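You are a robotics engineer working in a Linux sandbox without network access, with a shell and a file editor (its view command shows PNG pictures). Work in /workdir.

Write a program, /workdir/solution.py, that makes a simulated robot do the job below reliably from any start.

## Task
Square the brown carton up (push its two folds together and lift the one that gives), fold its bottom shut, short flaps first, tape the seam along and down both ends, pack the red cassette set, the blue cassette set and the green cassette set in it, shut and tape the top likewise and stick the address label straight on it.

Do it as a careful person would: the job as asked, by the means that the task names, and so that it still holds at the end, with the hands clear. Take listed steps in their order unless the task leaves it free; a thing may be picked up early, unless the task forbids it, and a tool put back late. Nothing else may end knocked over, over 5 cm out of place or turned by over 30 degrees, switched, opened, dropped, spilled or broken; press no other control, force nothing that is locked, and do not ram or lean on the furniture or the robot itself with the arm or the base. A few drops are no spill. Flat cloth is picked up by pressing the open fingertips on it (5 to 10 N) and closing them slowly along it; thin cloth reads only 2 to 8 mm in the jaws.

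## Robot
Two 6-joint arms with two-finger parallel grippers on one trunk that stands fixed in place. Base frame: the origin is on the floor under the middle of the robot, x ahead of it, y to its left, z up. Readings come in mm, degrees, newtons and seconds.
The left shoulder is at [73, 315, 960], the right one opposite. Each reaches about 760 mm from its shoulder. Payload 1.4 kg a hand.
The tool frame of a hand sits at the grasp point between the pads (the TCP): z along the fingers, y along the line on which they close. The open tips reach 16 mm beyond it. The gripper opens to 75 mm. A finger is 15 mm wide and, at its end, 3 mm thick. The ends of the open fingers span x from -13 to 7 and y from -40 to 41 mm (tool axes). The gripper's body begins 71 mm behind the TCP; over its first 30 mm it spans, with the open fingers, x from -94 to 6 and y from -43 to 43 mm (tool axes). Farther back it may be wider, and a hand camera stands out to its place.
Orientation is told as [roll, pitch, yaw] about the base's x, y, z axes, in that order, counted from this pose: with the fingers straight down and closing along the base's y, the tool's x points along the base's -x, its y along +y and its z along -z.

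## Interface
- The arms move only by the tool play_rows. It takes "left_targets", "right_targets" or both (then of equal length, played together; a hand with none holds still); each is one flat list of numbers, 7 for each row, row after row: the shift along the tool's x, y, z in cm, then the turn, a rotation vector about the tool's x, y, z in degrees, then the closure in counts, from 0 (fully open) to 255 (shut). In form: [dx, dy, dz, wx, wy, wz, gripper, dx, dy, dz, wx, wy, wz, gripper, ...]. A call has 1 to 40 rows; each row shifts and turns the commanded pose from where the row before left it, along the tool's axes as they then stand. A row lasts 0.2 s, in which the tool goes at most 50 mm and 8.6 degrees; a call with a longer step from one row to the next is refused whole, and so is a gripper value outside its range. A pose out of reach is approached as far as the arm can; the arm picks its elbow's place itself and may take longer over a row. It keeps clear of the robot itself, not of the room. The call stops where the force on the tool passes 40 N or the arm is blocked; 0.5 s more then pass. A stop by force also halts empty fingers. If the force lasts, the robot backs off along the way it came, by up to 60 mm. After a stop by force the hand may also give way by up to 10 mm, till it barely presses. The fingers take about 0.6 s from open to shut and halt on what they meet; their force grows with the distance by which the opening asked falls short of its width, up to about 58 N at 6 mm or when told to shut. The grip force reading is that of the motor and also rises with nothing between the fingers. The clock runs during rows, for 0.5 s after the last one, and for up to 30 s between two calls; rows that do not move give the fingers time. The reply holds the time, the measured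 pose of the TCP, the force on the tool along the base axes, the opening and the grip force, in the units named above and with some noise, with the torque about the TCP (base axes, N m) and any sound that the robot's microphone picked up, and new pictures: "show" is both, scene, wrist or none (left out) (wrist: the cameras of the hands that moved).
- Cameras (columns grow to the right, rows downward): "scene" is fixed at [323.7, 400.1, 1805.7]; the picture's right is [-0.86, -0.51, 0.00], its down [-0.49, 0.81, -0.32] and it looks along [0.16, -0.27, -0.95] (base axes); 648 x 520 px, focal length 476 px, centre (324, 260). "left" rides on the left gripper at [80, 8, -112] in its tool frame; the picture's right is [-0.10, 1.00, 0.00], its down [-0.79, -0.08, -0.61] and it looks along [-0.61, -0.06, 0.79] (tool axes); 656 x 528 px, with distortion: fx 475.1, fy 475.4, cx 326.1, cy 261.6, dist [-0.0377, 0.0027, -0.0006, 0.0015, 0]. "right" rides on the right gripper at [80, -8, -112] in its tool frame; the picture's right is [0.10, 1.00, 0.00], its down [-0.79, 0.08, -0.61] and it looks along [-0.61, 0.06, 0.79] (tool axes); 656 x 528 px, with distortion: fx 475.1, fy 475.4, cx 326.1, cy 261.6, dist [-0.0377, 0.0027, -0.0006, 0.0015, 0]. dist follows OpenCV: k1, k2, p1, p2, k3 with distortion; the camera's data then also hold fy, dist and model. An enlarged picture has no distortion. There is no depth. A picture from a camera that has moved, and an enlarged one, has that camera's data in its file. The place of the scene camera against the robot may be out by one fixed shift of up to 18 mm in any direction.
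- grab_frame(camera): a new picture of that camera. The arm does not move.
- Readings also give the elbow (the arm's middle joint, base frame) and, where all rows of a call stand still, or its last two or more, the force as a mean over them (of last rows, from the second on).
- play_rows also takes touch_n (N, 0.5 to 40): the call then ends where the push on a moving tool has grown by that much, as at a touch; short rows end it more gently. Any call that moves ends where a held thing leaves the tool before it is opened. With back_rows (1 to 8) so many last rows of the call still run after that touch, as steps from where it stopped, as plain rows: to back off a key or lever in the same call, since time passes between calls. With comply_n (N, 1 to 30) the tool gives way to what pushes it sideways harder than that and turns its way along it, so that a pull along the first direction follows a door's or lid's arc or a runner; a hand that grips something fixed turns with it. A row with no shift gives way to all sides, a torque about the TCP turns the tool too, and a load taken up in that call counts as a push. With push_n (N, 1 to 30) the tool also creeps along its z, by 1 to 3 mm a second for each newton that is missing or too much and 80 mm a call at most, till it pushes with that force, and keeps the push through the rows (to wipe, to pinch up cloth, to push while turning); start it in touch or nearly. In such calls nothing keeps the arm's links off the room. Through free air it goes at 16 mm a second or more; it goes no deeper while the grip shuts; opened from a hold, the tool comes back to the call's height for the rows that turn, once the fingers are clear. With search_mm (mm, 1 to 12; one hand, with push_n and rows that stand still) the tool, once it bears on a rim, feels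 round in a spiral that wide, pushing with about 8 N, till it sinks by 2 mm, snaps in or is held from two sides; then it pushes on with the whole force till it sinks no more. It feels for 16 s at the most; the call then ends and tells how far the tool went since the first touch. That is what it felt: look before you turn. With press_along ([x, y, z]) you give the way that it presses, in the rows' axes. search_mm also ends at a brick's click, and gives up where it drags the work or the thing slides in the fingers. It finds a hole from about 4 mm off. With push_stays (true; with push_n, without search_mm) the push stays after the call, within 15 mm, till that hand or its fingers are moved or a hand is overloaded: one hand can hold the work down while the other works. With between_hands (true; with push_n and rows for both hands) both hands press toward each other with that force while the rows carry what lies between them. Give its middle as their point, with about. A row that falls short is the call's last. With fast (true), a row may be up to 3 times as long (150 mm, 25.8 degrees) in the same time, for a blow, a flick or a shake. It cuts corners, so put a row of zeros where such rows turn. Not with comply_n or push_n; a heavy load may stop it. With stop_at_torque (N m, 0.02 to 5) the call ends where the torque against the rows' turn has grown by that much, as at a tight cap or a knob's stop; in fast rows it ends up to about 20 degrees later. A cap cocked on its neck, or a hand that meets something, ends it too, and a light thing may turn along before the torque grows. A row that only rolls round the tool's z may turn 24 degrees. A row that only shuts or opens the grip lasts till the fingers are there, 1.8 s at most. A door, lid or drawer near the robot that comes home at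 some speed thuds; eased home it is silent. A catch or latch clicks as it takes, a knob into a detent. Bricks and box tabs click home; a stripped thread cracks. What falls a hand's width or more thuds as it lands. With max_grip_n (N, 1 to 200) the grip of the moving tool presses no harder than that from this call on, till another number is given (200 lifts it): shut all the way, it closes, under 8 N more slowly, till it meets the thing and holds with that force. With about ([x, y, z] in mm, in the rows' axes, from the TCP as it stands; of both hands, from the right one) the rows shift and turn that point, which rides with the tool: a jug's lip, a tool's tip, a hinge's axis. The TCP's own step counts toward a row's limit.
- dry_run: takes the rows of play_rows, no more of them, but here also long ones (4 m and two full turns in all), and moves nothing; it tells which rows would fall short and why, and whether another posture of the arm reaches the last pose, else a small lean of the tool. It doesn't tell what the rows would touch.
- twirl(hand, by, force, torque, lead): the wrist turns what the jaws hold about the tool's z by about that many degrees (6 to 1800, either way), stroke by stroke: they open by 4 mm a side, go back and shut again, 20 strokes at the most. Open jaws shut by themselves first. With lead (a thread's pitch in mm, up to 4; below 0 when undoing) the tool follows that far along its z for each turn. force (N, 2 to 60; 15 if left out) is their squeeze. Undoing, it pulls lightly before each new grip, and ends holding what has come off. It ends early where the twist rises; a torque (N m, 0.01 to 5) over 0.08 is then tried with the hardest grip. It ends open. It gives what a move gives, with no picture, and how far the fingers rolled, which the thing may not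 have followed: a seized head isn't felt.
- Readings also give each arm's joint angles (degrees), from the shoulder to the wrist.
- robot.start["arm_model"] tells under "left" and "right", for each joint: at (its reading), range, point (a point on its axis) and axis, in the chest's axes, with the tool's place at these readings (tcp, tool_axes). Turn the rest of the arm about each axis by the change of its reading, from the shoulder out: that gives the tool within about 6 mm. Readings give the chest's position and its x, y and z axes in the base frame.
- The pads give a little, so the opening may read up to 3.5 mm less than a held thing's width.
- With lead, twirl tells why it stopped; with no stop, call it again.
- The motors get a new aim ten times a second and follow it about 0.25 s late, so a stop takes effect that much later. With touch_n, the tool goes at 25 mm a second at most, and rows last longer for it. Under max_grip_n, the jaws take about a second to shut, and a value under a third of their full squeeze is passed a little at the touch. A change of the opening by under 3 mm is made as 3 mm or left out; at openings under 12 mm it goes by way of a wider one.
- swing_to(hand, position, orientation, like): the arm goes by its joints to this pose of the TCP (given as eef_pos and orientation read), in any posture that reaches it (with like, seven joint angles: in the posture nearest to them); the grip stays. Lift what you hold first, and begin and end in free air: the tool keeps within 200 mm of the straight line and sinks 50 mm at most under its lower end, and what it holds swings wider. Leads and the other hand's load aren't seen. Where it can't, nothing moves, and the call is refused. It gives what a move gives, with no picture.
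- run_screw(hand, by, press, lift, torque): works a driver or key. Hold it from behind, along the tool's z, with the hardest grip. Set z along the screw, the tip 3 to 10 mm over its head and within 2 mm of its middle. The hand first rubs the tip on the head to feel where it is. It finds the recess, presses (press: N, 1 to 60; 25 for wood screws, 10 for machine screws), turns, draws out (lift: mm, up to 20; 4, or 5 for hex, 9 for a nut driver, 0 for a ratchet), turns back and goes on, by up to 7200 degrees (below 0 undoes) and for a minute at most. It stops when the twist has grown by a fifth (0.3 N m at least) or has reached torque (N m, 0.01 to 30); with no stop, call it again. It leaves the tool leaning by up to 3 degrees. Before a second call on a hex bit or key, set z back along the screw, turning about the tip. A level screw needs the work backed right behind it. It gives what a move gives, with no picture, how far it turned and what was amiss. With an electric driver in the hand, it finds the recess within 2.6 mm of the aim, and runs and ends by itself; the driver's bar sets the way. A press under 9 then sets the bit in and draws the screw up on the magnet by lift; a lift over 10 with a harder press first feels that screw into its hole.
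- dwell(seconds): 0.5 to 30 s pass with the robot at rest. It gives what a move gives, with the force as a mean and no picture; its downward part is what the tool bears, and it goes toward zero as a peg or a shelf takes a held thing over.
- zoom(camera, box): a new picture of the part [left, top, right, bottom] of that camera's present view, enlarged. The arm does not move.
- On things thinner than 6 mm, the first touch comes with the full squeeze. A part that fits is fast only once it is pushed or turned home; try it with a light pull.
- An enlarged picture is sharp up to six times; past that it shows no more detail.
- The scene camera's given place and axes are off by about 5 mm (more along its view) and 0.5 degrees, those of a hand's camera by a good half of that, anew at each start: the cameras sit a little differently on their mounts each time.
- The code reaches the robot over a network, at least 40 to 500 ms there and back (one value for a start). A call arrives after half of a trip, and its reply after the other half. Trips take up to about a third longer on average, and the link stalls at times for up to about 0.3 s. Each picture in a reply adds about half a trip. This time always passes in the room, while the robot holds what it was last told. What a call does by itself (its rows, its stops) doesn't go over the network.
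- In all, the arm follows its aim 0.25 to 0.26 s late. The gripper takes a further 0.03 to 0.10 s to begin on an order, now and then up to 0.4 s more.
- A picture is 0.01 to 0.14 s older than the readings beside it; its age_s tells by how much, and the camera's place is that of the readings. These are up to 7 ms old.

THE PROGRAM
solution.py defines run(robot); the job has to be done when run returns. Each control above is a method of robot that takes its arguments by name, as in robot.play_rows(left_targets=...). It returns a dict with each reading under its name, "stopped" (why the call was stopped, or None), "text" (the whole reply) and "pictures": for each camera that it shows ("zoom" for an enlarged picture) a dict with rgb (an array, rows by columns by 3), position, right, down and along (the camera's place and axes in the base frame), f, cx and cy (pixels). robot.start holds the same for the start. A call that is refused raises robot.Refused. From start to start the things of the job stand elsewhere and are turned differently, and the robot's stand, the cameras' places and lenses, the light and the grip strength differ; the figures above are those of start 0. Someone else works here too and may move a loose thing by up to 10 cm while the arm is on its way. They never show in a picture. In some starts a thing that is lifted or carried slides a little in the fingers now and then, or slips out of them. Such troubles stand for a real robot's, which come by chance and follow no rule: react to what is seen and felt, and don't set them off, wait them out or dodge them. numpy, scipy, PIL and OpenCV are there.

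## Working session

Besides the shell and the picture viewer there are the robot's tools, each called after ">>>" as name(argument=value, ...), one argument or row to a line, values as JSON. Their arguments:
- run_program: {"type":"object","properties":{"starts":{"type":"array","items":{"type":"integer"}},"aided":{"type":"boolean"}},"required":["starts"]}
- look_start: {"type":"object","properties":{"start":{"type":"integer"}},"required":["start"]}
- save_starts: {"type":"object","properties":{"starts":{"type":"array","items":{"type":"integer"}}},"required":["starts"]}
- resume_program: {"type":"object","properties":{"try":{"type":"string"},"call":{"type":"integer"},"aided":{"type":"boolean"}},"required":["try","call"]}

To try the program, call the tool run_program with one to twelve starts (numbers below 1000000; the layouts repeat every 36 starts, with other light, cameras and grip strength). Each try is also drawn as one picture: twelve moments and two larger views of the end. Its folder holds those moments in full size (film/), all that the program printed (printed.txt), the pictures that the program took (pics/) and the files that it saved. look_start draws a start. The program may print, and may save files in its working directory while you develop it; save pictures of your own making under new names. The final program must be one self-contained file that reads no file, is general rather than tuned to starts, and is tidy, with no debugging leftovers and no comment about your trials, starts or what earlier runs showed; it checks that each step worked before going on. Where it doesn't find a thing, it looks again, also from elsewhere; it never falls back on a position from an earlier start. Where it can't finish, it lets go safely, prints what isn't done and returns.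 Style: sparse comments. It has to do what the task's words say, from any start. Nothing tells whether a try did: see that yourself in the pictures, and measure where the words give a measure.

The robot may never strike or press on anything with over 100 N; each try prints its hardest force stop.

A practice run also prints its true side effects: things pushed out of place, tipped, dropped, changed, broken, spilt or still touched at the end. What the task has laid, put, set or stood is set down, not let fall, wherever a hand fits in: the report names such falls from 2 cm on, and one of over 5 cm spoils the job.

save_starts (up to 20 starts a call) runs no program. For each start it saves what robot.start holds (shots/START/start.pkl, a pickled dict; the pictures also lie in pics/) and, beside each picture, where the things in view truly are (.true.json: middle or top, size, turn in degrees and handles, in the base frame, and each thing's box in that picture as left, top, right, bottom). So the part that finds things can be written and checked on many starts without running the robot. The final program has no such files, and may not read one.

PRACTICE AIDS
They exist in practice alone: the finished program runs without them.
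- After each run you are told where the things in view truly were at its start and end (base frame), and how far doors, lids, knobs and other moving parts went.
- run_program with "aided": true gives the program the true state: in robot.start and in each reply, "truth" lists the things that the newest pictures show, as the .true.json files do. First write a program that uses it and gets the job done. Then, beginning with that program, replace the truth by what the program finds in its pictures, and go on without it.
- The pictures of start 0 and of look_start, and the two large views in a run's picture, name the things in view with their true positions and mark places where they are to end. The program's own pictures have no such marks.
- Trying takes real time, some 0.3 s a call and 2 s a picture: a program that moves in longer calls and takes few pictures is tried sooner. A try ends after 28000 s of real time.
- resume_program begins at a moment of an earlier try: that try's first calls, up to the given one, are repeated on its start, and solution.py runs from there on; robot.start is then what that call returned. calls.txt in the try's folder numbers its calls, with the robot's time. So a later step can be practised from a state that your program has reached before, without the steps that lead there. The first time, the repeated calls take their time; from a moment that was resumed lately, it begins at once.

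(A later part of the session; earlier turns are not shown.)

>>> run_program(
  starts=[108,109,110,111,112,113,114,115,116,117,118,119],
  aided=true,
)

```text
start 108: the program ran to its end; ended at 1456 s after 847 calls; force stops 0; side effects: none; picture: runs/083_start108/film.png
truly, at the start (base frame, mm): brown carton middle [515.0, 100.0, 742.0], turned -90.0 degrees; cassette set middle [440.0, 303.0, 776.0], turned 75.0 degrees; brown carton inside top [473.0, 100.0, 813.0], turned -90.0 degrees; cassette set middle [551.0, 343.0, 776.0], turned -7.0 degrees; cassette set middle [500.0, 453.0, 776.0], turned -170.0 degrees; address label middle [455.0, -280.0, 815.0], turned -90.0 degrees; brown carton back bottom flap middle [431.0, -40.0, 751.0], turned to 0.0 degrees (shut 90.0, open 0.0); brown carton right bottom flap middle [435.0, -70.0, 744.0], turned to -0.0 degrees (shut 90.0, open 0.0); brown carton front bottom flap middle [431.0, 100.0, 742.0], turned to 0.0 degrees (shut 90.0, open 0.0); brown carton left bottom flap middle [435.0, 130.0, 748.0], turned to 0.0 degrees (shut 90.0, open 0.0); brown carton back wall middle [515.0, -40.0, 751.0], turned to 178.0 degrees (shut 90.0, open 0.0); brown carton left wall middle [515.0, 130.0, 748.0], turned to 2.0 degrees (shut 90.0, open 0.0); label feeder middle [481.0, -280.0, 777.0], turned -90.0 degrees; brown carton back top flap middle [599.0, -40.0, 751.0], turned to 0.0 degrees (shut 90.0, open 0.0); brown carton front top flap middle [599.0, 100.0, 742.0], turned to 0.0 degrees (shut 90.0, open 0.0); brown carton left top flap middle [595.0, 130.0, 748.0], turned to 0.0 degrees (shut 90.0, open 0.0)
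truly, at the end (base frame, mm): brown carton middle [449.0, -107.0, 790.0], turned 146.0 degrees; address label middle [483.0, -74.0, 840.0], turned -124.0 degrees; brown carton right top flap middle [434.0, -10.0, 834.0], turned to 89.8 degrees (shut 90.0, open 0.0); brown carton back top flap middle [509.0, -17.0, 838.0], turned to 89.6 degrees (shut 90.0, open 0.0); brown carton front top flap middle [469.0, -77.0, 838.0], turned to 90.1 degrees (shut 90.0, open 0.0); brown carton right wall middle [405.0, 10.0, 790.0], turned to 89.5 degrees (shut 90.0, open 0.0); brown carton left top flap middle [544.0, -85.0, 834.0], turned to 89.8 degrees (shut 90.0, open 0.0); brown carton back wall middle [529.0, 13.0, 790.0], turned to 90.5 degrees (shut 90.0, open 0.0); brown carton back bottom flap middle [509.0, -17.0, 742.0], turned to 90.0 degrees (shut 90.0, open 0.0); brown carton left wall middle [573.0, -104.0, 790.0], turned to 89.5 degrees (shut 90.0, open 0.0); label feeder middle [481.0, -280.0, 777.0], turned -90.0 degrees
truly, parts that move: brown carton back bottom flap turns from 90 (shut) to 0 (open) degrees: 0 at the start, -13.8 to 90.3 on the way, 90 at the end; brown carton right bottom flap turns from 90 (shut) to 0 (open) degrees: -0 at the start, -0.1 to 96.3 on the way, 89.7 at the end; brown carton front bottom flap turns from 90 (shut) to 0 (open) degrees: 0 at the start, -1.5 to 90.3 on the way, 90 at the end; brown carton left bottom flap turns from 90 (shut) to 0 (open) degrees: 0 at the start, 0 to 100.5 on the way, 89.7 at the end; brown carton back wall turns from 90 (shut) to 0 (open) degrees: 178 at the start, 61.5 to 178 on the way, 90.5 at the end; brown carton left wall turns from 90 (shut) to 0 (open) degrees: 2 at the start, 2 to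 118.5 on the way, 89.5 at the end; brown carton back top flap turns from 90 (shut) to 0 (open) degrees: 0 at the start, -0.6 to 89.7 on the way, 89.6 at the end; brown carton front top flap turns from 90 (shut) to 0 (open) degrees: 0 at the start, -0.8 to 90.3 on the way, 90.1 at the end

start 109: the program ran to its end; ended at 1676 s after 1012 calls; force stops 0; side effects: none; picture: runs/083_start109/film.png
truly, at the start (base frame, mm): brown carton middle [506.0, -178.0, 742.0], turned -76.0 degrees; cassette set middle [363.0, -212.0, 776.0], turned -79.0 degrees; brown carton inside top [465.0, -188.0, 813.0], turned -76.0 degrees; cassette set middle [665.0, 12.0, 776.0], turned 102.0 degrees; cassette set middle [513.0, 108.0, 776.0], turned -135.0 degrees; address label middle [439.0, -554.0, 815.0], turned -78.0 degrees; brown carton left bottom flap middle [421.0, -168.0, 748.0], turned to 0.0 degrees (shut 90.0, open 0.0); brown carton front bottom flap middle [424.0, -198.0, 742.0], turned to 0.0 degrees (shut 90.0, open 0.0); brown carton back bottom flap middle [458.0, -334.0, 751.0], turned to 0.0 degrees (shut 90.0, open 0.0); brown carton right bottom flap middle [469.0, -363.0, 744.0], turned to -0.0 degrees (shut 90.0, open 0.0); brown carton left wall middle [499.0, -149.0, 748.0], turned to 2.0 degrees (shut 90.0, open 0.0); brown carton back wall middle [539.0, -314.0, 751.0], turned to 178.0 degrees (shut 90.0, open 0.0); brown carton left top flap middle [576.0, -130.0, 748.0], turned to 0.0 degrees (shut 90.0, open 0.0); brown carton front top flap middle [587.0, -158.0, 742.0], turned to 0.0 degrees (shut 90.0, open 0.0); brown carton back top flap middle [621.0, -294.0, 751.0], turned to 0.0 degrees (shut 90.0, open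 0.0); label feeder middle [464.0, -549.0, 777.0], turned -78.0 degrees
truly, at the end (base frame, mm): brown carton middle [448.0, -106.0, 790.0], turned 139.0 degrees; address label middle [439.0, -554.0, 815.0], turned -78.0 degrees; label feeder middle [464.0, -549.0, 777.0], turned -78.0 degrees
truly, parts that move: brown carton left bottom flap turns from 90 (shut) to 0 (open) degrees: 0 at the start, -1.5 to 97.4 on the way, 89.7 at the end; brown carton front bottom flap turns from 90 (shut) to 0 (open) degrees: 0 at the start, -1.5 to 90.3 on the way, 90 at the end; brown carton back bottom flap turns from 90 (shut) to 0 (open) degrees: 0 at the start, -14.1 to 90.3 on the way, 90 at the end; brown carton right bottom flap turns from 90 (shut) to 0 (open) degrees: -0 at the start, -0.1 to 94.9 on the way, 89.7 at the end; brown carton left wall turns from 90 (shut) to 0 (open) degrees: 2 at the start, 2 to 118.5 on the way, 89.3 at the end; brown carton back wall turns from 90 (shut) to 0 (open) degrees: 178 at the start, 61.5 to 178 on the way, 90.7 at the end; brown carton left top flap turns from 90 (shut) to 0 (open) degrees: 0 at the start, 0 to 98.5 on the way, 89.9 at the end; brown carton front top flap turns from 90 (shut) to 0 (open) degrees: 0 at the start, -0.4 to 90.3 on the way, 90.2 at the end

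start 110: the program ran to its end; ended at 2505 s after 1392 calls; force stops 0; side effects: none; picture: runs/083_start110/film.png
truly, at the start (base frame, mm): brown carton middle [332.0, 62.0, 742.0], turned -83.0 degrees; cassette set middle [292.0, 254.0, 776.0], turned -165.0 degrees; brown carton inside top [290.0, 57.0, 814.0], turned -83.0 degrees; cassette set middle [414.0, 362.0, 776.0], turned 10.0 degrees; cassette set middle [336.0, 498.0, 776.0], turned -124.0 degrees; address label middle [283.0, -289.0, 815.0], turned -77.0 degrees; brown carton left bottom flap middle [249.0, 83.0, 748.0], turned to 0.0 degrees (shut 90.0, open 0.0); brown carton front bottom flap middle [248.0, 52.0, 742.0], turned to 0.0 degrees (shut 90.0, open 0.0); brown carton left wall middle [328.0, 92.0, 748.0], turned to 2.0 degrees (shut 90.0, open 0.0); brown carton back bottom flap middle [264.0, -87.0, 750.0], turned to 0.0 degrees (shut 90.0, open 0.0); brown carton back wall middle [348.0, -77.0, 750.0], turned to 178.0 degrees (shut 90.0, open 0.0); brown carton left top flap middle [408.0, 101.0, 748.0], turned to 0.0 degrees (shut 90.0, open 0.0); brown carton front top flap middle [415.0, 72.0, 742.0], turned to 0.0 degrees (shut 90.0, open 0.0); brown carton right wall middle [351.0, -107.0, 744.0], turned to 2.0 degrees (shut 90.0, open 0.0); brown carton back top flap middle [431.0, -67.0, 750.0], turned to 0.0 degrees (shut 90.0, open 0.0); brown carton right top flap middle [431.0, -98.0, 744.0], turned to -0.0 degrees (shut 90.0, open 0.0)
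truly, at the end (base frame, mm): brown carton middle [516.0, 57.0, 790.0], turned -23.0 degrees; cassette set middle [444.0, 16.0, 783.0], turned 66.0 degrees; address label middle [283.0, -289.0, 815.0], turned -77.0 degrees; label feeder middle [308.0, -283.0, 777.0], turned -77.0 degrees; red tape gun middle [471.0, -301.0, 769.0], turned -87.0 degrees
truly, parts that move: brown carton left bottom flap turns from 90 (shut) to 0 (open) degrees: 0 at the start, 0 to 96.7 on the way, 89.7 at the end; brown carton front bottom flap turns from 90 (shut) to 0 (open) degrees: 0 at the start, -0.4 to 90.3 on the way, 90 at the end; brown carton left wall turns from 90 (shut) to 0 (open) degrees: 2 at the start, 2 to 117.7 on the way, 89.5 at the end; brown carton back bottom flap turns from 90 (shut) to 0 (open) degrees: 0 at the start, -14.1 to 90.3 on the way, 90 at the end; brown carton back wall turns from 90 (shut) to 0 (open) degrees: 178 at the start, 62.3 to 178 on the way, 90.5 at the end; brown carton left top flap turns from 90 (shut) to 0 (open) degrees: 0 at the start, -1 to 100.6 on the way, 89.9 at the end; brown carton front top flap turns from 90 (shut) to 0 (open) degrees: 0 at the start, -0.5 to 90.3 on the way, 90.2 at the end; brown carton right wall turns from 90 (shut) to 0 (open) degrees: 2 at the start, 2 to 117.7 on the way, 89.5 at the end

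start 111: the program ran to its end; ended at 1284 s after 697 calls; force stops 0; side effects: none; picture: runs/083_start111/film.png
truly, at the start (base frame, mm): brown carton middle [409.0, 80.0, 742.0], turned -81.0 degrees; cassette set middle [423.0, 222.0, 776.0], turned -180.0 degrees; brown carton inside top [368.0, 73.0, 813.0], turned -81.0 degrees; cassette set middle [484.0, 311.0, 776.0], turned -7.0 degrees; cassette set middle [551.0, 417.0, 776.0], turned -30.0 degrees; address label middle [357.0, -320.0, 815.0], turned -75.0 degrees; brown carton back bottom flap middle [348.0, -71.0, 751.0], turned to 0.0 degrees (shut 90.0, open 0.0); brown carton front bottom flap middle [326.0, 67.0, 742.0], turned to 0.0 degrees (shut 90.0, open 0.0); brown carton back wall middle [431.0, -58.0, 751.0], turned to 178.0 degrees (shut 90.0, open 0.0); brown carton left bottom flap middle [326.0, 97.0, 748.0], turned to 0.0 degrees (shut 90.0, open 0.0); brown carton left wall middle [405.0, 110.0, 748.0], turned to 2.0 degrees (shut 90.0, open 0.0); brown carton back top flap middle [513.0, -45.0, 751.0], turned to 0.0 degrees (shut 90.0, open 0.0); label feeder middle [382.0, -313.0, 777.0], turned -75.0 degrees; brown carton front top flap middle [492.0, 93.0, 742.0], turned to 0.0 degrees (shut 90.0, open 0.0); brown carton left top flap middle [483.0, 122.0, 748.0], turned to 0.0 degrees (shut 90.0, open 0.0)
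truly, at the end (base frame, mm): brown carton middle [451.0, -116.0, 790.0], turned 141.0 degrees; address label middle [484.0, -81.0, 840.0], turned -127.0 degrees; brown carton right top flap middle [444.0, -18.0, 834.0], turned to 89.9 degrees (shut 90.0, open 0.0); brown carton back top flap middle [518.0, -31.0, 838.0], turned to 90.2 degrees (shut 90.0, open 0.0); brown carton front top flap middle [473.0, -88.0, 838.0], turned to 90.2 degrees (shut 90.0, open 0.0); brown carton right wall middle [416.0, 4.0, 790.0], turned to 89.7 degrees (shut 90.0, open 0.0); brown carton left top flap middle [547.0, -101.0, 834.0], turned to 89.9 degrees (shut 90.0, open 0.0); brown carton back wall middle [541.0, -3.0, 790.0], turned to 90.3 degrees (shut 90.0, open 0.0); brown carton left wall middle [575.0, -123.0, 790.0], turned to 89.7 degrees (shut 90.0, open 0.0); label feeder middle [382.0, -313.0, 777.0], turned -75.0 degrees; leaflet middle [804.0, 56.0, 873.0], turned -71.0 degrees
truly, parts that move: brown carton back bottom flap turns from 90 (shut) to 0 (open) degrees: 0 at the start, -16 to 90.3 on the way, 90 at the end; brown carton front bottom flap turns from 90 (shut) to 0 (open) degrees: 0 at the start, -0.7 to 90.3 on the way, 90 at the end; brown carton back wall turns from 90 (shut) to 0 (open) degrees: 178 at the start, 61.2 to 178 on the way, 90.3 at the end; brown carton left bottom flap turns from 90 (shut) to 0 (open) degrees: 0 at the start, 0 to 99.3 on the way, 89.7 at the end; brown carton left wall turns from 90 (shut) to 0 (open) degrees: 2 at the start, 2 to 118.8 on the way, 89.7 at the end; brown carton back top flap turns from 90 (shut) to 0 (open) degrees: 0 at the start, 0 to 90.3 on the way, 90.2 at the end; brown carton front top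 flap turns from 90 (shut) to 0 (open) degrees: 0 at the start, -1.2 to 90.3 on the way, 90.2 at the end; brown carton left top flap turns from 90 (shut) to 0 (open) degrees: 0 at the start, 0 to 97.4 on the way, 89.9 at the end

start 112: the program ran to its end; ended at 1217 s after 667 calls; force stops 0; side effects: none; picture: runs/083_start112/film.png
truly, at the start (base frame, mm): brown carton middle [406.0, -96.0, 742.0], turned 17.0 degrees; cassette set middle [507.0, 121.0, 776.0], turned -166.0 degrees; brown carton inside top [418.0, -136.0, 813.0], turned 17.0 degrees; cassette set middle [522.0, 195.0, 776.0], turned 177.0 degrees; cassette set middle [324.0, 311.0, 776.0], turned 40.0 degrees; address label middle [369.0, -415.0, 815.0], turned -102.0 degrees; brown carton left wall middle [377.0, -104.0, 748.0], turned to 2.0 degrees (shut 90.0, open 0.0); brown carton left bottom flap middle [401.0, -181.0, 748.0], turned to 0.0 degrees (shut 90.0, open 0.0); brown carton left top flap middle [354.0, -28.0, 748.0], turned to 0.0 degrees (shut 90.0, open 0.0); brown carton front bottom flap middle [430.0, -176.0, 742.0], turned to 0.0 degrees (shut 90.0, open 0.0); brown carton front top flap middle [381.0, -15.0, 742.0], turned to 0.0 degrees (shut 90.0, open 0.0); brown carton back wall middle [540.0, -55.0, 751.0], turned to 178.0 degrees (shut 90.0, open 0.0); brown carton back bottom flap middle [564.0, -135.0, 751.0], turned to 0.0 degrees (shut 90.0, open 0.0); label feeder middle [394.0, -421.0, 777.0], turned -102.0 degrees; brown carton back top flap middle [515.0, 26.0, 751.0], turned to 0.0 degrees (shut 90.0, open 0.0)
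truly, at the end (base frame, mm): brown carton middle [435.0, -33.0, 790.0], turned -179.0 degrees; cassette set middle [482.0, 432.0, 776.0], turned -149.0 degrees; brown carton inside top [434.0, 39.0, 748.0], turned -179.0 degrees; cassette set middle [506.0, 380.0, 776.0], turned -150.0 degrees; cassette set middle [262.0, 420.0, 776.0], turned 90.0 degrees; address label middle [369.0, -415.0, 815.0], turned -102.0 degrees; label feeder middle [394.0, -421.0, 777.0], turned -102.0 degrees; red tape gun middle [576.0, -426.0, 769.0], turned -93.0 degrees
truly, parts that move: brown carton left wall turns from 90 (shut) to 0 (open) degrees: 2 at the start, 2 to 117.7 on the way, 87.5 at the end; brown carton left bottom flap turns from 90 (shut) to 0 (open) degrees: 0 at the start, -1.5 to 98.9 on the way, 89.9 at the end; brown carton left top flap turns from 90 (shut) to 0 (open) degrees: 0 at the start, 0 to 0.5 on the way, 0.2 at the end; brown carton front bottom flap turns from 90 (shut) to 0 (open) degrees: 0 at the start, -1 to 90.3 on the way, 90.2 at the end; brown carton front top flap turns from 90 (shut) to 0 (open) degrees: 0 at the start, 0 to 4.2 on the way, 1.3 at the end; brown carton back wall turns from 90 (shut) to 0 (open) degrees: 178 at the start, 62.3 to 178 on the way, 92.5 at the end; brown carton back bottom flap turns from 90 (shut) to 0 (open) degrees: 0 at the start, -14 to 90.3 on the way, 90.2 at the end; brown carton back top flap turns from 90 (shut) to 0 (open) degrees: 0 at the start, 0 to 1.8 on the way, 0.6 at the end

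start 113: the program ran to its end; ended at 1275 s after 732 calls; force stops 0; side effects: none; picture: runs/083_start113/film.png
truly, at the start (base frame, mm): brown carton middle [437.0, 33.0, 742.0], turned -3.0 degrees; cassette set middle [431.0, 241.0, 776.0], turned 172.0 degrees; brown carton inside top [435.0, -9.0, 813.0], turned -3.0 degrees; cassette set middle [541.0, 329.0, 776.0], turned 86.0 degrees; cassette set middle [377.0, 378.0, 776.0], turned -100.0 degrees; address label middle [362.0, -202.0, 815.0], turned -101.0 degrees; brown carton left bottom flap middle [403.0, -45.0, 748.0], turned to 0.0 degrees (shut 90.0, open 0.0); label feeder middle [387.0, -207.0, 777.0], turned -101.0 degrees; brown carton left wall middle [406.0, 35.0, 748.0], turned to 2.0 degrees (shut 90.0, open 0.0); brown carton front bottom flap middle [432.0, -50.0, 742.0], turned to 0.0 degrees (shut 90.0, open 0.0); brown carton left top flap middle [410.0, 115.0, 748.0], turned to 0.0 degrees (shut 90.0, open 0.0); brown carton front top flap middle [441.0, 117.0, 742.0], turned to 0.0 degrees (shut 90.0, open 0.0); brown carton back bottom flap middle [572.0, -57.0, 751.0], turned to 0.0 degrees (shut 90.0, open 0.0); brown carton back wall middle [576.0, 26.0, 751.0], turned to 178.0 degrees (shut 90.0, open 0.0); brown carton back top flap middle [580.0, 110.0, 751.0], turned to 0.0 degrees (shut 90.0, open 0.0)
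truly, at the end (base frame, mm): brown carton middle [530.0, 11.0, 790.0], turned -36.0 degrees; address label middle [481.0, -75.0, 840.0], turned -125.0 degrees; brown carton left top flap middle [436.0, -9.0, 834.0], turned to 89.9 degrees (shut 90.0, open 0.0); brown carton front top flap middle [509.0, -18.0, 838.0], turned to 90.0 degrees (shut 90.0, open 0.0); brown carton back top flap middle [469.0, -79.0, 838.0], turned to 90.2 degrees (shut 90.0, open 0.0); brown carton left wall middle [406.0, 11.0, 790.0], turned to 88.7 degrees (shut 90.0, open 0.0); brown carton right top flap middle [542.0, -87.0, 834.0], turned to 89.9 degrees (shut 90.0, open 0.0); brown carton back wall middle [448.0, -108.0, 790.0], turned to 91.3 degrees (shut 90.0, open 0.0); brown carton right wall middle [572.0, -108.0, 790.0], turned to 88.7 degrees (shut 90.0, open 0.0); label feeder middle [387.0, -207.0, 777.0], turned -101.0 degrees; red tape gun middle [556.0, -367.0, 769.0], turned -94.0 degrees
truly, parts that move: brown carton left bottom flap turns from 90 (shut) to 0 (open) degrees: 0 at the start, 0 to 99.2 on the way, 89.7 at the end; brown carton left wall turns from 90 (shut) to 0 (open) degrees: 2 at the start, 2 to 121.5 on the way, 88.7 at the end; brown carton front bottom flap turns from 90 (shut) to 0 (open) degrees: 0 at the start, 0 to 90 on the way, 90 at the end; brown carton left top flap turns from 90 (shut) to 0 (open) degrees: 0 at the start, -0.2 to 99.9 on the way, 89.9 at the end; brown carton front top flap turns from 90 (shut) to 0 (open) degrees: 0 at the start, -1.2 to 90.1 on the way, 90 at the end; brown carton back bottom flap turns from 90 (shut) to 0 (open) degrees: 0 at the start, -15.6 to 90.4 on the way, 90 at the end; brown carton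 back wall turns from 90 (shut) to 0 (open) degrees: 178 at the start, 58.5 to 178 on the way, 91.3 at the end; brown carton back top flap turns from 90 (shut) to 0 (open) degrees: 0 at the start, -1 to 90.4 on the way, 90.2 at the end

start 114: the program ran to its end; ended at 1522 s after 715 calls; force stops 0; side effects: none; picture: runs/083_start114/film.png
truly, at the start (base frame, mm): brown carton middle [478.0, 142.0, 742.0], turned -105.0 degrees; cassette set middle [486.0, 301.0, 776.0], turned 6.0 degrees; brown carton inside top [437.0, 153.0, 813.0], turned -105.0 degrees; cassette set middle [508.0, 391.0, 776.0], turned -14.0 degrees; cassette set middle [370.0, 483.0, 776.0], turned 64.0 degrees; address label middle [374.0, -157.0, 815.0], turned -112.0 degrees; brown carton back bottom flap middle [361.0, 29.0, 751.0], turned to 0.0 degrees (shut 90.0, open 0.0); brown carton back wall middle [442.0, 7.0, 751.0], turned to 178.0 degrees (shut 90.0, open 0.0); brown carton front bottom flap middle [397.0, 164.0, 742.0], turned to 0.0 degrees (shut 90.0, open 0.0); label feeder middle [398.0, -166.0, 777.0], turned -112.0 degrees; brown carton left bottom flap middle [408.0, 192.0, 748.0], turned to 0.0 degrees (shut 90.0, open 0.0); brown carton back top flap middle [523.0, -14.0, 751.0], turned to 0.0 degrees (shut 90.0, open 0.0); brown carton left wall middle [486.0, 171.0, 748.0], turned to 2.0 degrees (shut 90.0, open 0.0); brown carton front top flap middle [559.0, 121.0, 742.0], turned to 0.0 degrees (shut 90.0, open 0.0); brown carton left top flap middle [563.0, 151.0, 748.0], turned to 0.0 degrees (shut 90.0, open 0.0)
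truly, at the end (base frame, mm): brown carton middle [516.0, 92.0, 790.0], turned -25.0 degrees; address label middle [488.0, -4.0, 840.0], turned -115.0 degrees; brown carton left top flap middle [429.0, 55.0, 834.0], turned to 89.9 degrees (shut 90.0, open 0.0); brown carton front top flap middle [501.0, 60.0, 838.0], turned to 90.2 degrees (shut 90.0, open 0.0); brown carton back top flap middle [475.0, -8.0, 838.0], turned to 90.2 degrees (shut 90.0, open 0.0); brown carton left wall middle [396.0, 68.0, 790.0], turned to 87.8 degrees (shut 90.0, open 0.0); brown carton right top flap middle [548.0, -3.0, 834.0], turned to 89.9 degrees (shut 90.0, open 0.0); brown carton back wall middle [460.0, -41.0, 790.0], turned to 92.3 degrees (shut 90.0, open 0.0); brown carton left bottom flap middle [429.0, 55.0, 745.0], turned to 89.7 degrees (shut 90.0, open 0.0); brown carton right wall middle [581.0, -17.0, 790.0], turned to 87.8 degrees (shut 90.0, open 0.0); label feeder middle [398.0, -166.0, 777.0], turned -112.0 degrees
truly, parts that move: brown carton back bottom flap turns from 90 (shut) to 0 (open) degrees: 0 at the start, -15.4 to 90.3 on the way, 90 at the end; brown carton back wall turns from 90 (shut) to 0 (open) degrees: 178 at the start, 61.2 to 178 on the way, 92.3 at the end; brown carton front bottom flap turns from 90 (shut) to 0 (open) degrees: 0 at the start, -0.2 to 90.3 on the way, 90 at the end; brown carton left bottom flap turns from 90 (shut) to 0 (open) degrees: 0 at the start, -0.1 to 96.9 on the way, 89.7 at the end; brown carton back top flap turns from 90 (shut) to 0 (open) degrees: 0 at the start, -0.1 to 90.3 on the way, 90.2 at the end; brown carton left wall turns from 90 (shut) to 0 (open) degrees: 2 at the start, 2 to 118.8 on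 the way, 87.8 at the end; brown carton front top flap turns from 90 (shut) to 0 (open) degrees: 0 at the start, -0.7 to 90.3 on the way, 90.2 at the end; brown carton left top flap turns from 90 (shut) to 0 (open) degrees: 0 at the start, -1.9 to 99.9 on the way, 89.9 at the end

start 115: the program ran to its end; ended at 2578 s after 1506 calls; force stops 0; side effects: none; picture: runs/083_start115/film.png
truly, at the start (base frame, mm): brown carton middle [530.0, -49.0, 742.0], turned -97.0 degrees; cassette set middle [532.0, 156.0, 776.0], turned -6.0 degrees; brown carton inside top [488.0, -45.0, 814.0], turned -97.0 degrees; cassette set middle [611.0, 258.0, 776.0], turned -171.0 degrees; cassette set middle [463.0, 408.0, 776.0], turned -111.0 degrees; address label middle [419.0, -389.0, 815.0], turned -112.0 degrees; label feeder middle [443.0, -398.0, 777.0], turned -112.0 degrees; brown carton right bottom flap middle [431.0, -209.0, 744.0], turned to -0.0 degrees (shut 90.0, open 0.0); brown carton back bottom flap middle [431.0, -179.0, 750.0], turned to 0.0 degrees (shut 90.0, open 0.0); brown carton back wall middle [514.0, -188.0, 750.0], turned to 178.0 degrees (shut 90.0, open 0.0)
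truly, at the end (base frame, mm): brown carton middle [448.0, -103.0, 790.0], turned 140.0 degrees; address label middle [419.0, -389.0, 815.0], turned -112.0 degrees; label feeder middle [443.0, -398.0, 777.0], turned -112.0 degrees
truly, parts that move: brown carton right bottom flap turns from 90 (shut) to 0 (open) degrees: -0 at the start, -0.1 to 95.8 on the way, 89.7 at the end; brown carton back bottom flap turns from 90 (shut) to 0 (open) degrees: 0 at the start, -12.1 to 90.3 on the way, 90 at the end; brown carton back wall turns from 90 (shut) to 0 (open) degrees: 178 at the start, 62.7 to 178 on the way, 90.5 at the end; brown carton left top flap turns from 90 (shut) to 0 (open) degrees: 0 at the start, -0.1 to 96.7 on the way, 89.9 at the end; brown carton left wall turns from 90 (shut) to 0 (open) degrees: 2 at the start, 2 to 117.3 on the way, 89.5 at the end; brown carton front top flap turns from 90 (shut) to 0 (open) degrees: 0 at the start, -1.1 to 90.3 on the way, 90.3 at the end; brown carton left bottom flap turns from 90 (shut) to 0 (open) degrees: 0 at the start, 0 to 98 on the way, 89.7 at the end; brown carton front bottom flap turns from 90 (shut) to 0 (open) degrees: 0 at the start, -0.6 to 90.3 on the way, 90 at the end

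start 116: the program ran to its end; ended at 1889 s after 1007 calls; force stops 1, the hardest at 56 N; side effects: none; picture: runs/083_start116/film.png
truly, at the start (base frame, mm): brown carton middle [465.0, 146.0, 742.0], turned -150.0 degrees; cassette set middle [276.0, 320.0, 776.0], turned -85.0 degrees; brown carton inside top [444.0, 182.0, 813.0], turned -150.0 degrees; cassette set middle [501.0, 380.0, 776.0], turned 121.0 degrees; cassette set middle [346.0, 448.0, 776.0], turned -25.0 degrees; address label middle [339.0, -298.0, 815.0], turned -114.0 degrees; label feeder middle [363.0, -309.0, 777.0], turned -114.0 degrees; brown carton left bottom flap middle [451.0, 230.0, 748.0], turned to 0.0 degrees (shut 90.0, open 0.0); brown carton front bottom flap middle [423.0, 218.0, 742.0], turned to 0.0 degrees (shut 90.0, open 0.0); red tape gun middle [566.0, -268.0, 769.0], turned -102.0 degrees; brown carton back bottom flap middle [302.0, 148.0, 751.0], turned to 0.0 degrees (shut 90.0, open 0.0); brown carton right bottom flap middle [278.0, 130.0, 744.0], turned to -0.0 degrees (shut 90.0, open 0.0); brown carton left wall middle [491.0, 161.0, 748.0], turned to 2.0 degrees (shut 90.0, open 0.0); brown carton back wall middle [344.0, 76.0, 751.0], turned to 178.0 degrees (shut 90.0, open 0.0); brown carton back top flap middle [386.0, 3.0, 751.0], turned to 0.0 degrees (shut 90.0, open 0.0); brown carton left top flap middle [531.0, 92.0, 748.0], turned to 0.0 degrees (shut 90.0, open 0.0)
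truly, at the end (base frame, mm): brown carton middle [505.0, 102.0, 790.0], turned -19.0 degrees; address label middle [482.0, 8.0, 840.0], turned -109.0 degrees; brown carton left top flap middle [422.0, 56.0, 834.0], turned to 89.9 degrees (shut 90.0, open 0.0); brown carton front top flap middle [493.0, 68.0, 838.0], turned to 90.2 degrees (shut 90.0, open 0.0); brown carton back top flap middle [474.0, -2.0, 838.0], turned to 90.2 degrees (shut 90.0, open 0.0); brown carton left wall middle [387.0, 67.0, 790.0], turned to 87.5 degrees (shut 90.0, open 0.0); brown carton right top flap middle [546.0, 10.0, 834.0], turned to 89.9 degrees (shut 90.0, open 0.0); brown carton back wall middle [462.0, -36.0, 790.0], turned to 92.5 degrees (shut 90.0, open 0.0); brown carton left bottom flap middle [422.0, 56.0, 745.0], turned to 89.7 degrees (shut 90.0, open 0.0); brown carton right wall middle [580.0, -1.0, 790.0], turned to 87.5 degrees (shut 90.0, open 0.0); label feeder middle [363.0, -309.0, 777.0], turned -114.0 degrees
truly, parts that move: brown carton left bottom flap turns from 90 (shut) to 0 (open) degrees: 0 at the start, 0 to 97.7 on the way, 89.7 at the end; brown carton front bottom flap turns from 90 (shut) to 0 (open) degrees: 0 at the start, -0.5 to 90.3 on the way, 90 at the end; brown carton back bottom flap turns from 90 (shut) to 0 (open) degrees: 0 at the start, -15.5 to 90.3 on the way, 90 at the end; brown carton right bottom flap turns from 90 (shut) to 0 (open) degrees: -0 at the start, -3.3 to 103.1 on the way, 89.7 at the end; brown carton left wall turns from 90 (shut) to 0 (open) degrees: 2 at the start, 2 to 119 on the way, 87.5 at the end; brown carton back wall turns from 90 (shut) to 0 (open) degrees: 178 at the start, 61 to 178 on the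 way, 92.5 at the end; brown carton back top flap turns from 90 (shut) to 0 (open) degrees: 0 at the start, -7.7 to 90.4 on the way, 90.2 at the end; brown carton left top flap turns from 90 (shut) to 0 (open) degrees: 0 at the start, -2.6 to 100.8 on the way, 89.9 at the end

start 117: the program ran to its end; ended at 1496 s after 730 calls; force stops 0; side effects: none; picture: runs/083_start117/film.png
truly, at the start (base frame, mm): brown carton middle [380.0, 98.0, 742.0], turned -86.0 degrees; cassette set middle [518.0, 291.0, 776.0], turned -29.0 degrees; brown carton inside top [338.0, 96.0, 813.0], turned -86.0 degrees; cassette set middle [512.0, 481.0, 776.0], turned 123.0 degrees; cassette set middle [387.0, 351.0, 776.0], turned -68.0 degrees; address label middle [349.0, -262.0, 815.0], turned -87.0 degrees; brown carton back bottom flap middle [306.0, -47.0, 751.0], turned to 0.0 degrees (shut 90.0, open 0.0); brown carton back wall middle [390.0, -41.0, 751.0], turned to 178.0 degrees (shut 90.0, open 0.0); brown carton front bottom flap middle [296.0, 93.0, 742.0], turned to 0.0 degrees (shut 90.0, open 0.0); brown carton left bottom flap middle [298.0, 123.0, 748.0], turned to 0.0 degrees (shut 90.0, open 0.0); brown carton left wall middle [378.0, 129.0, 748.0], turned to 2.0 degrees (shut 90.0, open 0.0); brown carton back top flap middle [473.0, -35.0, 751.0], turned to 0.0 degrees (shut 90.0, open 0.0); label feeder middle [375.0, -261.0, 777.0], turned -87.0 degrees; brown carton front top flap middle [464.0, 104.0, 742.0], turned to 0.0 degrees (shut 90.0, open 0.0); brown carton left top flap middle [458.0, 134.0, 748.0], turned to 0.0 degrees (shut 90.0, open 0.0)
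truly, at the end (base frame, mm): brown carton middle [531.0, 81.0, 790.0], turned -24.0 degrees; address label middle [505.0, -11.0, 840.0], turned -113.0 degrees; brown carton left top flap middle [442.0, 42.0, 834.0], turned to 89.8 degrees (shut 90.0, open 0.0); brown carton front top flap middle [517.0, 48.0, 838.0], turned to 90.1 degrees (shut 90.0, open 0.0); brown carton back top flap middle [489.0, -18.0, 838.0], turned to 90.2 degrees (shut 90.0, open 0.0); brown carton left wall middle [409.0, 56.0, 790.0], turned to 89.6 degrees (shut 90.0, open 0.0); brown carton right top flap middle [563.0, -12.0, 834.0], turned to 89.8 degrees (shut 90.0, open 0.0); brown carton back wall middle [474.0, -51.0, 790.0], turned to 90.4 degrees (shut 90.0, open 0.0); brown carton right wall middle [596.0, -26.0, 790.0], turned to 89.6 degrees (shut 90.0, open 0.0); label feeder middle [375.0, -261.0, 777.0], turned -87.0 degrees; red tape gun middle [552.0, -304.0, 769.0], turned -90.0 degrees; leaflet middle [808.0, -3.0, 873.0], turned -72.0 degrees
truly, parts that move: brown carton back bottom flap turns from 90 (shut) to 0 (open) degrees: 0 at the start, -17.2 to 90.3 on the way, 90 at the end; brown carton back wall turns from 90 (shut) to 0 (open) degrees: 178 at the start, 59.6 to 178 on the way, 90.4 at the end; brown carton front bottom flap turns from 90 (shut) to 0 (open) degrees: 0 at the start, -1.7 to 90.3 on the way, 90 at the end; brown carton left bottom flap turns from 90 (shut) to 0 (open) degrees: 0 at the start, 0 to 98.7 on the way, 89.7 at the end; brown carton left wall turns from 90 (shut) to 0 (open) degrees: 2 at the start, 2 to 120.4 on the way, 89.6 at the end; brown carton back top flap turns from 90 (shut) to 0 (open) degrees: 0 at the start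, -1.1 to 90.3 on the way, 90.2 at the end; brown carton front top flap turns from 90 (shut) to 0 (open) degrees: 0 at the start, -1.2 to 90.2 on the way, 90.1 at the end; brown carton left top flap turns from 90 (shut) to 0 (open) degrees: 0 at the start, 0 to 99.1 on the way, 89.8 at the end

start 118: the program ran to its end; ended at 1175 s after 694 calls; force stops 0; side effects: none; picture: runs/083_start118/film.png
truly, at the start (base frame, mm): brown carton middle [515.0, 100.0, 742.0], turned -90.0 degrees; cassette set middle [570.0, 335.0, 776.0], turned 9.0 degrees; brown carton inside top [473.0, 100.0, 813.0], turned -90.0 degrees; cassette set middle [392.0, 260.0, 776.0], turned 41.0 degrees; cassette set middle [571.0, 432.0, 776.0], turned 152.0 degrees; address label middle [455.0, -280.0, 815.0], turned -90.0 degrees; brown carton back bottom flap middle [431.0, -40.0, 751.0], turned to 0.0 degrees (shut 90.0, open 0.0); brown carton right bottom flap middle [435.0, -70.0, 744.0], turned to -0.0 degrees (shut 90.0, open 0.0); brown carton front bottom flap middle [431.0, 100.0, 742.0], turned to 0.0 degrees (shut 90.0, open 0.0); brown carton back wall middle [515.0, -40.0, 751.0], turned to 178.0 degrees (shut 90.0, open 0.0); brown carton left bottom flap middle [435.0, 130.0, 748.0], turned to 0.0 degrees (shut 90.0, open 0.0); label feeder middle [481.0, -280.0, 777.0], turned -90.0 degrees; brown carton left wall middle [515.0, 130.0, 748.0], turned to 2.0 degrees (shut 90.0, open 0.0); brown carton back top flap middle [599.0, -40.0, 751.0], turned to 0.0 degrees (shut 90.0, open 0.0); brown carton front top flap middle [599.0, 100.0, 742.0], turned to 0.0 degrees (shut 90.0, open 0.0); brown carton left top flap middle [595.0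, 130.0, 748.0], turned to 0.0 degrees (shut 90.0, open 0.0)
truly, at the end (base frame, mm): brown carton middle [455.0, -99.0, 790.0], turned 145.0 degrees; address label middle [488.0, -68.0, 840.0], turned -124.0 degrees; brown carton right top flap middle [441.0, -3.0, 834.0], turned to 89.9 degrees (shut 90.0, open 0.0); brown carton back top flap middle [516.0, -11.0, 838.0], turned to 90.2 degrees (shut 90.0, open 0.0); brown carton front top flap middle [475.0, -70.0, 838.0], turned to 90.2 degrees (shut 90.0, open 0.0); brown carton right wall middle [412.0, 18.0, 790.0], turned to 89.7 degrees (shut 90.0, open 0.0); brown carton left top flap middle [550.0, -78.0, 834.0], turned to 89.9 degrees (shut 90.0, open 0.0); brown carton back wall middle [536.0, 19.0, 790.0], turned to 90.3 degrees (shut 90.0, open 0.0); brown carton front bottom flap middle [475.0, -70.0, 742.0], turned to 90.0 degrees (shut 90.0, open 0.0); brown carton left wall middle [579.0, -98.0, 790.0], turned to 89.7 degrees (shut 90.0, open 0.0); label feeder middle [481.0, -280.0, 777.0], turned -90.0 degrees
truly, parts that move: brown carton back bottom flap turns from 90 (shut) to 0 (open) degrees: 0 at the start, -12.5 to 90.3 on the way, 90 at the end; brown carton right bottom flap turns from 90 (shut) to 0 (open) degrees: -0 at the start, -0.1 to 96 on the way, 89.7 at the end; brown carton front bottom flap turns from 90 (shut) to 0 (open) degrees: 0 at the start, -1 to 90.3 on the way, 90 at the end; brown carton back wall turns from 90 (shut) to 0 (open) degrees: 178 at the start, 60.2 to 178 on the way, 90.3 at the end; brown carton left bottom flap turns from 90 (shut) to 0 (open) degrees: 0 at the start, -1.5 to 99.4 on the way, 89.7 at the end; brown carton left wall turns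 from 90 (shut) to 0 (open) degrees: 2 at the start, 2 to 119.8 on the way, 89.7 at the end; brown carton back top flap turns from 90 (shut) to 0 (open) degrees: 0 at the start, -1 to 90.3 on the way, 90.2 at the end; brown carton front top flap turns from 90 (shut) to 0 (open) degrees: 0 at the start, -0.7 to 90.3 on the way, 90.2 at the end

start 119: the program ran to its end; ended at 1548 s after 796 calls; force stops 0; side effects: none; picture: runs/083_start119/film.png
truly, at the start (base frame, mm): brown carton middle [497.0, 55.0, 742.0], turned -79.0 degrees; cassette set middle [456.0, 328.0, 776.0], turned -143.0 degrees; brown carton inside top [456.0, 47.0, 813.0], turned -79.0 degrees; cassette set middle [584.0, 310.0, 776.0], turned 128.0 degrees; cassette set middle [626.0, 459.0, 776.0], turned -24.0 degrees; address label middle [397.0, -278.0, 815.0], turned -88.0 degrees; brown carton back bottom flap middle [443.0, -99.0, 751.0], turned to 0.0 degrees (shut 90.0, open 0.0); brown carton front bottom flap middle [415.0, 38.0, 742.0], turned to 0.0 degrees (shut 90.0, open 0.0); brown carton left bottom flap middle [413.0, 69.0, 748.0], turned to 0.0 degrees (shut 90.0, open 0.0); brown carton right bottom flap middle [453.0, -127.0, 744.0], turned to -0.0 degrees (shut 90.0, open 0.0); label feeder middle [423.0, -277.0, 777.0], turned -88.0 degrees; brown carton back wall middle [525.0, -82.0, 751.0], turned to 178.0 degrees (shut 90.0, open 0.0); brown carton left wall middle [491.0, 85.0, 748.0], turned to 2.0 degrees (shut 90.0, open 0.0); brown carton back top flap middle [607.0, -65.0, 751.0], turned to 0.0 degrees (shut 90.0, open 0.0); brown carton left top flap middle [570.0, 101.0, 748.0], turned to 0.0 degrees (shut 90.0, open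 0.0); brown carton front top flap middle [579.0, 72.0, 742.0], turned to 0.0 degrees (shut 90.0, open 0.0)
truly, at the end (base frame, mm): brown carton middle [467.0, -98.0, 790.0], turned 140.0 degrees; address label middle [450.0, -33.0, 840.0], turned -134.0 degrees; label feeder middle [423.0, -277.0, 777.0], turned -88.0 degrees
truly, parts that move: brown carton back bottom flap turns from 90 (shut) to 0 (open) degrees: 0 at the start, -12.1 to 90 on the way, 90 at the end; brown carton front bottom flap turns from 90 (shut) to 0 (open) degrees: 0 at the start, -0.6 to 90.3 on the way, 90 at the end; brown carton left bottom flap turns from 90 (shut) to 0 (open) degrees: 0 at the start, -1.2 to 97.9 on the way, 89.7 at the end; brown carton right bottom flap turns from 90 (shut) to 0 (open) degrees: -0 at the start, -0.1 to 95.1 on the way, 89.7 at the end; brown carton back wall turns from 90 (shut) to 0 (open) degrees: 178 at the start, 60.5 to 178 on the way, 90.2 at the end; brown carton left wall turns from 90 (shut) to 0 (open) degrees: 2 at the start, 2 to 119.5 on the way, 89.8 at the end; brown carton back top flap turns from 90 (shut) to 0 (open) degrees: 0 at the start, -0.9 to 90.3 on the way, 90.3 at the end; brown carton left top flap turns from 90 (shut) to 0 (open) degrees: 0 at the start, 0 to 94.9 on the way, 89.9 at the end
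```

```bash
cd /workdir; for s in 108 109 110 111 112 113 114 115 116 117 118 119; do echo "== $s"; grep -E 'TROUBLE|Error|GAVE|STOP|DONE|contrast|label lies|holds' runs/083_start$s/log.txt | cut -c1-170; done
```

```text
== 108
contrast [ 4.8 18.1 35.6 69.7]
contrast [ 5.8 20.2 70.5 69.5]
TROUBLE Trouble('the place for the red cassette set is not free') pack move_cassette
STOP 1192.6 stopped in row 6 (right hand): the held thing left the tool; the commanded pose is now the measured one
holds? 0.0
contrast [10.1 24.8 39.8 47. ]
label lies [ 480.6  -74.2 -124.1] (473.8 -68.6 -123.9) 100.0 [486.7 -48.8 790. ] -34.1 (((483.0 -74.0 840.0) -124.0 0))
DONE
== 109
STOP 527.0 stopped in row 27 (right hand): the arm was blocked (hand on something outside); the commanded pose is now the measured one
contrast [13.8  4.7 20.3 65. ]
contrast [13.1  4.7 22.6 63.7]
contrast [12.2  5.3 24.1 61.1]
TROUBLE NoWay('the right arm cannot get to its place') tape take_gun reach travel travel_path
TROUBLE NoWay('the right arm cannot get to its place') tape take_gun reach travel travel_path
TROUBLE NoWay('the right arm cannot get to its place') tape take_gun reach travel travel_path
GAVE UP the right arm cannot get to its place
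== 110
STOP 536.9 out of reach
contrast [ 4.9 14.8 33.9 57.2]
contrast [ 5.5 16.1 35.9 57.5]
contrast [ 4.4 12.3 34.5 49.8]
STOP 1302.1 stopped in row 8 (right hand): the held thing left the tool; the commanded pose is now the measured one
holds? 0.0
STOP 1341.8 stopped in row 6 (right hand): the held thing left the tool; the commanded pose is now the measured one
holds? 0.0
STOP 1375.4 stopped in row 2 (right hand): the held thing left the tool; the commanded pose is now the measured one
holds? 21.8
contrast [ 4.5 13.2 35.7 51.8]
TROUBLE Trouble('the seam does not get taped') tape
contrast [ 4.5 14.  36.5 51.6]
contrast [ 4.5 14.2 36.8 50.9]
contrast [ 4.5 14.7 37.7 53.8]
contrast [ 4.5 15.1 38.  52.3]
TROUBLE Trouble('the seam does not get taped') tape
contrast [ 4.7 16.1 39.3 51.8]
contrast [ 4.5 16.3 39.5 53. ]
contrast [ 4.5 16.6 39.6 52.7]
contrast [ 4.6 16.9 39.9 53.1]
TROUBLE Trouble('the seam does not get taped') tape
GAVE UP the seam does not get taped
== 111
contrast [15.4  6.9 18.8 63.6]
contrast [16.5  7.6 15.8 49.7]
label lies [ 477.4  -83.  -127.4] (473.4 -79.8 -128.5) 100.0 [489.3 -61.4 790. ] -38.8 (((484.0 -81.0 840.0) -127.0 0))
DONE
== 112
contrast [ nan  nan 58.9 38.4]
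TROUBLE Trouble('there is no room for the cassette sets') pack clear_away
TROUBLE Trouble('there is no room for the cassette sets') pack clear_away
TROUBLE Trouble('there is no room for the cassette sets') pack clear_away
GAVE UP there is no room for the cassette sets
== 113
STOP 80.1 out of reach
STOP 80.9 out of reach
STOP 81.6 out of reach
contrast [ nan 32.1 47.7 38.7]
contrast [ nan 35.1 47.8 36.5]
label lies [ 477.2  -75.1 -124.9] (471.6 -69.6 -125.3) 100.0 [485.1 -49.7 790. ] -35.9 (((481.0 -75.0 840.0) -125.0 0))
DONE
== 114
contrast [14.4 26.9 40.9 67.2]
contrast [11.7 26.3 65.3 45. ]
label lies [ 496.     0.7 -114.9] (487.4 7.6 -114.7) 100.0 [496.6  29.5 790. ] -24.8 (((488.0 -4.0 840.0) -115.0 0))
DONE
== 115
contrast [ 4.9 11.4  9.8 66.5]
contrast [ 6.  11.9  8.1 66.2]
contrast [ 4.7 10.3  9.  42.5]
contrast [ 4.8 10.3  9.  41.8]
contrast [ 4.7 10.3  8.9 43.7]
contrast [ 4.8 10.4  8.8 39.5]
TROUBLE Trouble('the seam does not get taped') tape
contrast [ 4.7 10.5  8.9 42.8]
contrast [ 4.6 10.2  9.1 40.5]
contrast [ 4.8 10.4  8.9 40.7]
contrast [ 4.7 10.6  8.8 39. ]
TROUBLE Trouble('the seam does not get taped') tape
contrast [ 4.8 10.5  9.2 38.7]
contrast [ 4.8 10.6  8.7 45.5]
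contrast [ 4.8 10.5  8.7 40.8]
contrast [ 4.9 10.4  8.7 43.2]
TROUBLE Trouble('the seam does not get taped') tape
GAVE UP the seam does not get taped
== 116
STOP 382.1 stopped in row 25 (right hand): the arm was blocked (hand on something outside); the commanded pose is now the measured one
STOP 473.6 stopped in row 2 (left hand): the force on the tool passed its limit at 56 N (the readings are from after the stop); the commanded pose is now the measured one
STOP 563.0 out of reach
contrast [10.9  4.3 20.3 68.7]
contrast [ 9.8  5.5 25.  65.9]
contrast [10.1  4.7 22.9 55. ]
contrast [10.6  4.9 22.6 54.1]
contrast [ 9.7  5.4 24.7 56.4]
label lies [ 484.7    6.2 -108.6] (481.9 8.7 -108.3) 100.0 [486.6  31.  790. ] -19.5 (((482.0 8.0 840.0) -109.0 0))
DONE
== 117
contrast [12.  11.9 19.  67.5]
contrast [11.4 14.5 23.9 46.5]
label lies [ 495.2   -9.1 -113. ] (486.0 -5.6 -112.8) 100.0 [493.9  16.7 790. ] -23.1 (((505.0 -11.0 840.0) -113.0 0))
DONE
== 118
contrast [18.1 11.1 10.  67.9]
contrast [17.5 11.2  8.5 51.8]
label lies [ 479.1  -74.3 -125. ] (473.2 -69.4 -125.0) 100.0 [487.1 -48.  790. ] -35.2 (((488.0 -68.0 840.0) -124.0 0))
DONE
== 119
STOP 276.9 stopped in row 4 (left hand): the held thing left the tool; the commanded pose is now the measured one
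holds? 0.0
contrast [43.4 52.3 65.6  nan]
STOP 1189.9 stopped in row 1 (right hand): the held thing left the tool; the commanded pose is now the measured one
holds? 33.5
contrast [ nan 50.8 57.1 41. ]
TROUBLE NoWay('the left arm has no free way') stick_label lay_label park travel travel_path route
STOP 1392.9 out of reach
TROUBLE Trouble('the label is not to be seen') stick_label peel_label search
STOP 1526.0 out of reach
STOP 1527.0 out of reach
STOP 1528.1 out of reach
STOP 1529.2 out of reach
STOP 1530.3 out of reach
STOP 1531.3 out of reach
TROUBLE Trouble('the label is not to be seen') stick_label peel_label search
GAVE UP the label is not to be seen
```

```bash
cd /workdir && cat vw.py; cat pc.py; grep -n -B3 -A3 contrast runs/083_start110/log.txt | head -40 | cut -c1-160; ls runs/083_start110/pics | tail -5; cat runs/083_start110/printed.txt | tail -3
```

```text
from an import *
import an
def views_of(d):
    with open('/workdir/runs/'+d+'/views.pkl','rb') as f:
        while True:
            try: yield pickle.load(f)
            except EOFError: return
def eyes_of(x):
    FOOT.update(x['cal'][0]); ZERO.update(x['cal'][1]); e=object.__new__(Eyes); e.error,e.white=x['cal'][2:]; return e
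def ready(e,x):
    v=View.__new__(View); vars(v).update(x); v.rgb=cv2.imdecode(v.rgb,1); return e.place(v)
def show(ims,cols,w):
    from tools import grid; grid([np.ascontiguousarray(i) for i in ims],cols,w)
def drawn(v,blocks,colour=(255,0,255)):
    im=(255*(v.rgb/255.)**.7*(0.6+0.4*v.free[...,None])).astype(np.uint8)
    for p in v.project(edge_points(blocks,edge_samples(blocks,5))[0]): cv2.circle(im,tuple(int(c) for c in p),1,colour,-1)
    cv2.putText(im,f'{v.n} {v.source}',(4,22),0,.8,(255,255,0),2); return im
from tools import *
# pc.py COLS W RUN:call,call ... : pictures taken at these calls
import re
ims=[]
for spec in sys.argv[3:]:
    run,calls=spec.split(':'); d='runs/'+run
    pics=sorted((f for f in glob.glob(d+'/pics/*.png') if not os.path.basename(f).startswith('000')),key=lambda f:int(os.path.basename(f).split('_')[0]))
    takes=[int(l.split()[0]) for l in open(d+'/calls.txt') if l.split()[-1] in ('zoom','grab_frame')]
    for c in map(int,calls.split(',')):
        k=min(range(len(takes)),key=lambda i:abs(takes[i]-c))
        im=(255*(np.array(Image.open(pics[k]).convert('RGB'))/255.)**.7).astype(np.uint8); cv2.putText(im,f'{run[-2:]} #{takes[k]}',(4,22),0,.8,(255,255,0),2); ims.append(im)
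grid(ims,int(sys.argv[1]),int(sys.argv[2]))
120-strip True
121-  lift -0.4 (83.0)
122-  seen [467.6  13.6 859. ] -23.3 90.0 [90. 90. 90. 90.] | W 89.6 Bb:90 Fb:90 Lb:90 Rb:90 Bt:2 ([459.  14. 859.]) ((157.0 90))
123:contrast [ 4.9 14.8 33.9 57.2]
124-  lift -0.4 (79.2 69.8)
125-  seen [467.5  13.7 859. ] -22.9 90.3 [90.9 91.8 77.6 83. ] | W 89.6 Bb:90 Fb:90 Lb:90 Rb:90 Bt:2 ([459.  14. 859.]) ((157.0 90))
126-gun [ 507.8 -302.4  -90.3] [ 505.5 -299.5  -89.9]
--
175-strip True
176-  lift 0.9 (82.8)
177-  seen [473.1  10.  859. ] -23.4 90.2 [90. 90. 90. 90.] | W 89.6 Bb:90 Fb:90 Lb:90 Rb:90 Bt:1 ([465.5  11.  859. ]) ((157.0 90))
178:contrast [ 5.5 16.1 35.9 57.5]
179-== checkpoint 7 call 456 t 813.3 cpu 135.4
180->> 8 turn it over
181-best -31.8
--
311-strip True
312-  lift 0.6 (86.0)
313-  seen [481.4  -4.7 790. ] -25.3 90.2 [90. 90. 90. 90.] | W 89.6 Bb:90 Lb:90 Bt:90 Ft:90 Lt:90 Rt:90 ([474.5  -4.  790. ]) ((-25.0 90))
314:contrast [ 4.4 12.3 34.5 49.8]
315-  lift -0.9 (84.6 79.6)
316-  seen [482.1  -3.7 790. ] -25.3 90.5 [90.8 95.9 86.9 88.9] | W 89.6 Bb:90 Lb:90 Bt:90 Ft:90 Lt:90 Rt:90 ([474.5  -4.  790. ]) ((-25.0 90))
317-gun [ 501.3 -299.6  -89.2] [ 498.5 -301.2  -89.2]
--
381-strip True
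382-  lift 0.8 (74.6)
383-  seen [484.9  -4.5 790. ] -24.1 90.5 [90. 90. 90. 90.] | W 89.6 Bb:90 Lb:90 Bt:90 Ft:90 Lt:90 Rt:90 ([477.5  -3.5 790. ]) ((-24.0 90))
384:contrast [ 4.5 13.2 35.7 51.8]
385-  lift -0.6 (86.6 80.8)
386-  seen [485.9  -3.6 790. ] -23.7 90.8 [91.9 95.1 89.1 90. ] | W 89.6 Bb:90 Fb:90 Lb:90 Bt:90 Ft:90 Lt:90 Rt:90 ([477.5  -3.5 790. ]) ((-24.0 90))
387-TROUBLE Trouble('the seam does not get taped') tape
--
441-strip True
442-  lift -0.4 (78.5)
443-  seen [487.4  -5.3 790. ] -23.7 90.4 [90. 90. 90. 90.] | W 89.6 Bb:90 Fb:90 Lb:90 Bt:90 Ft:90 Lt:90 Rt:90 ([479.5  -5.  790. ]) ((-24.0 90))
444:contrast [ 4.5 14.  36.5 51.6]
445-  lift -0.6 (86.2 81.6)
446-  seen [488.   -5.4 790. ] -23.6 90.8 [91.5 92.2 88.8 89.3] | W 89.6 Bb:90 Lb:90 Bt:90 Ft:90 Lt:90 Rt:90 ([479.5  -5.  790. ]) ((-24.0 90))
447-gun [ 497.1 -303.1  -89. ] [ 494.6 -303.4  -88.7]
--
990_left.png
991_zoom.json
991_zoom.png
994_left.json
994_left.png
```

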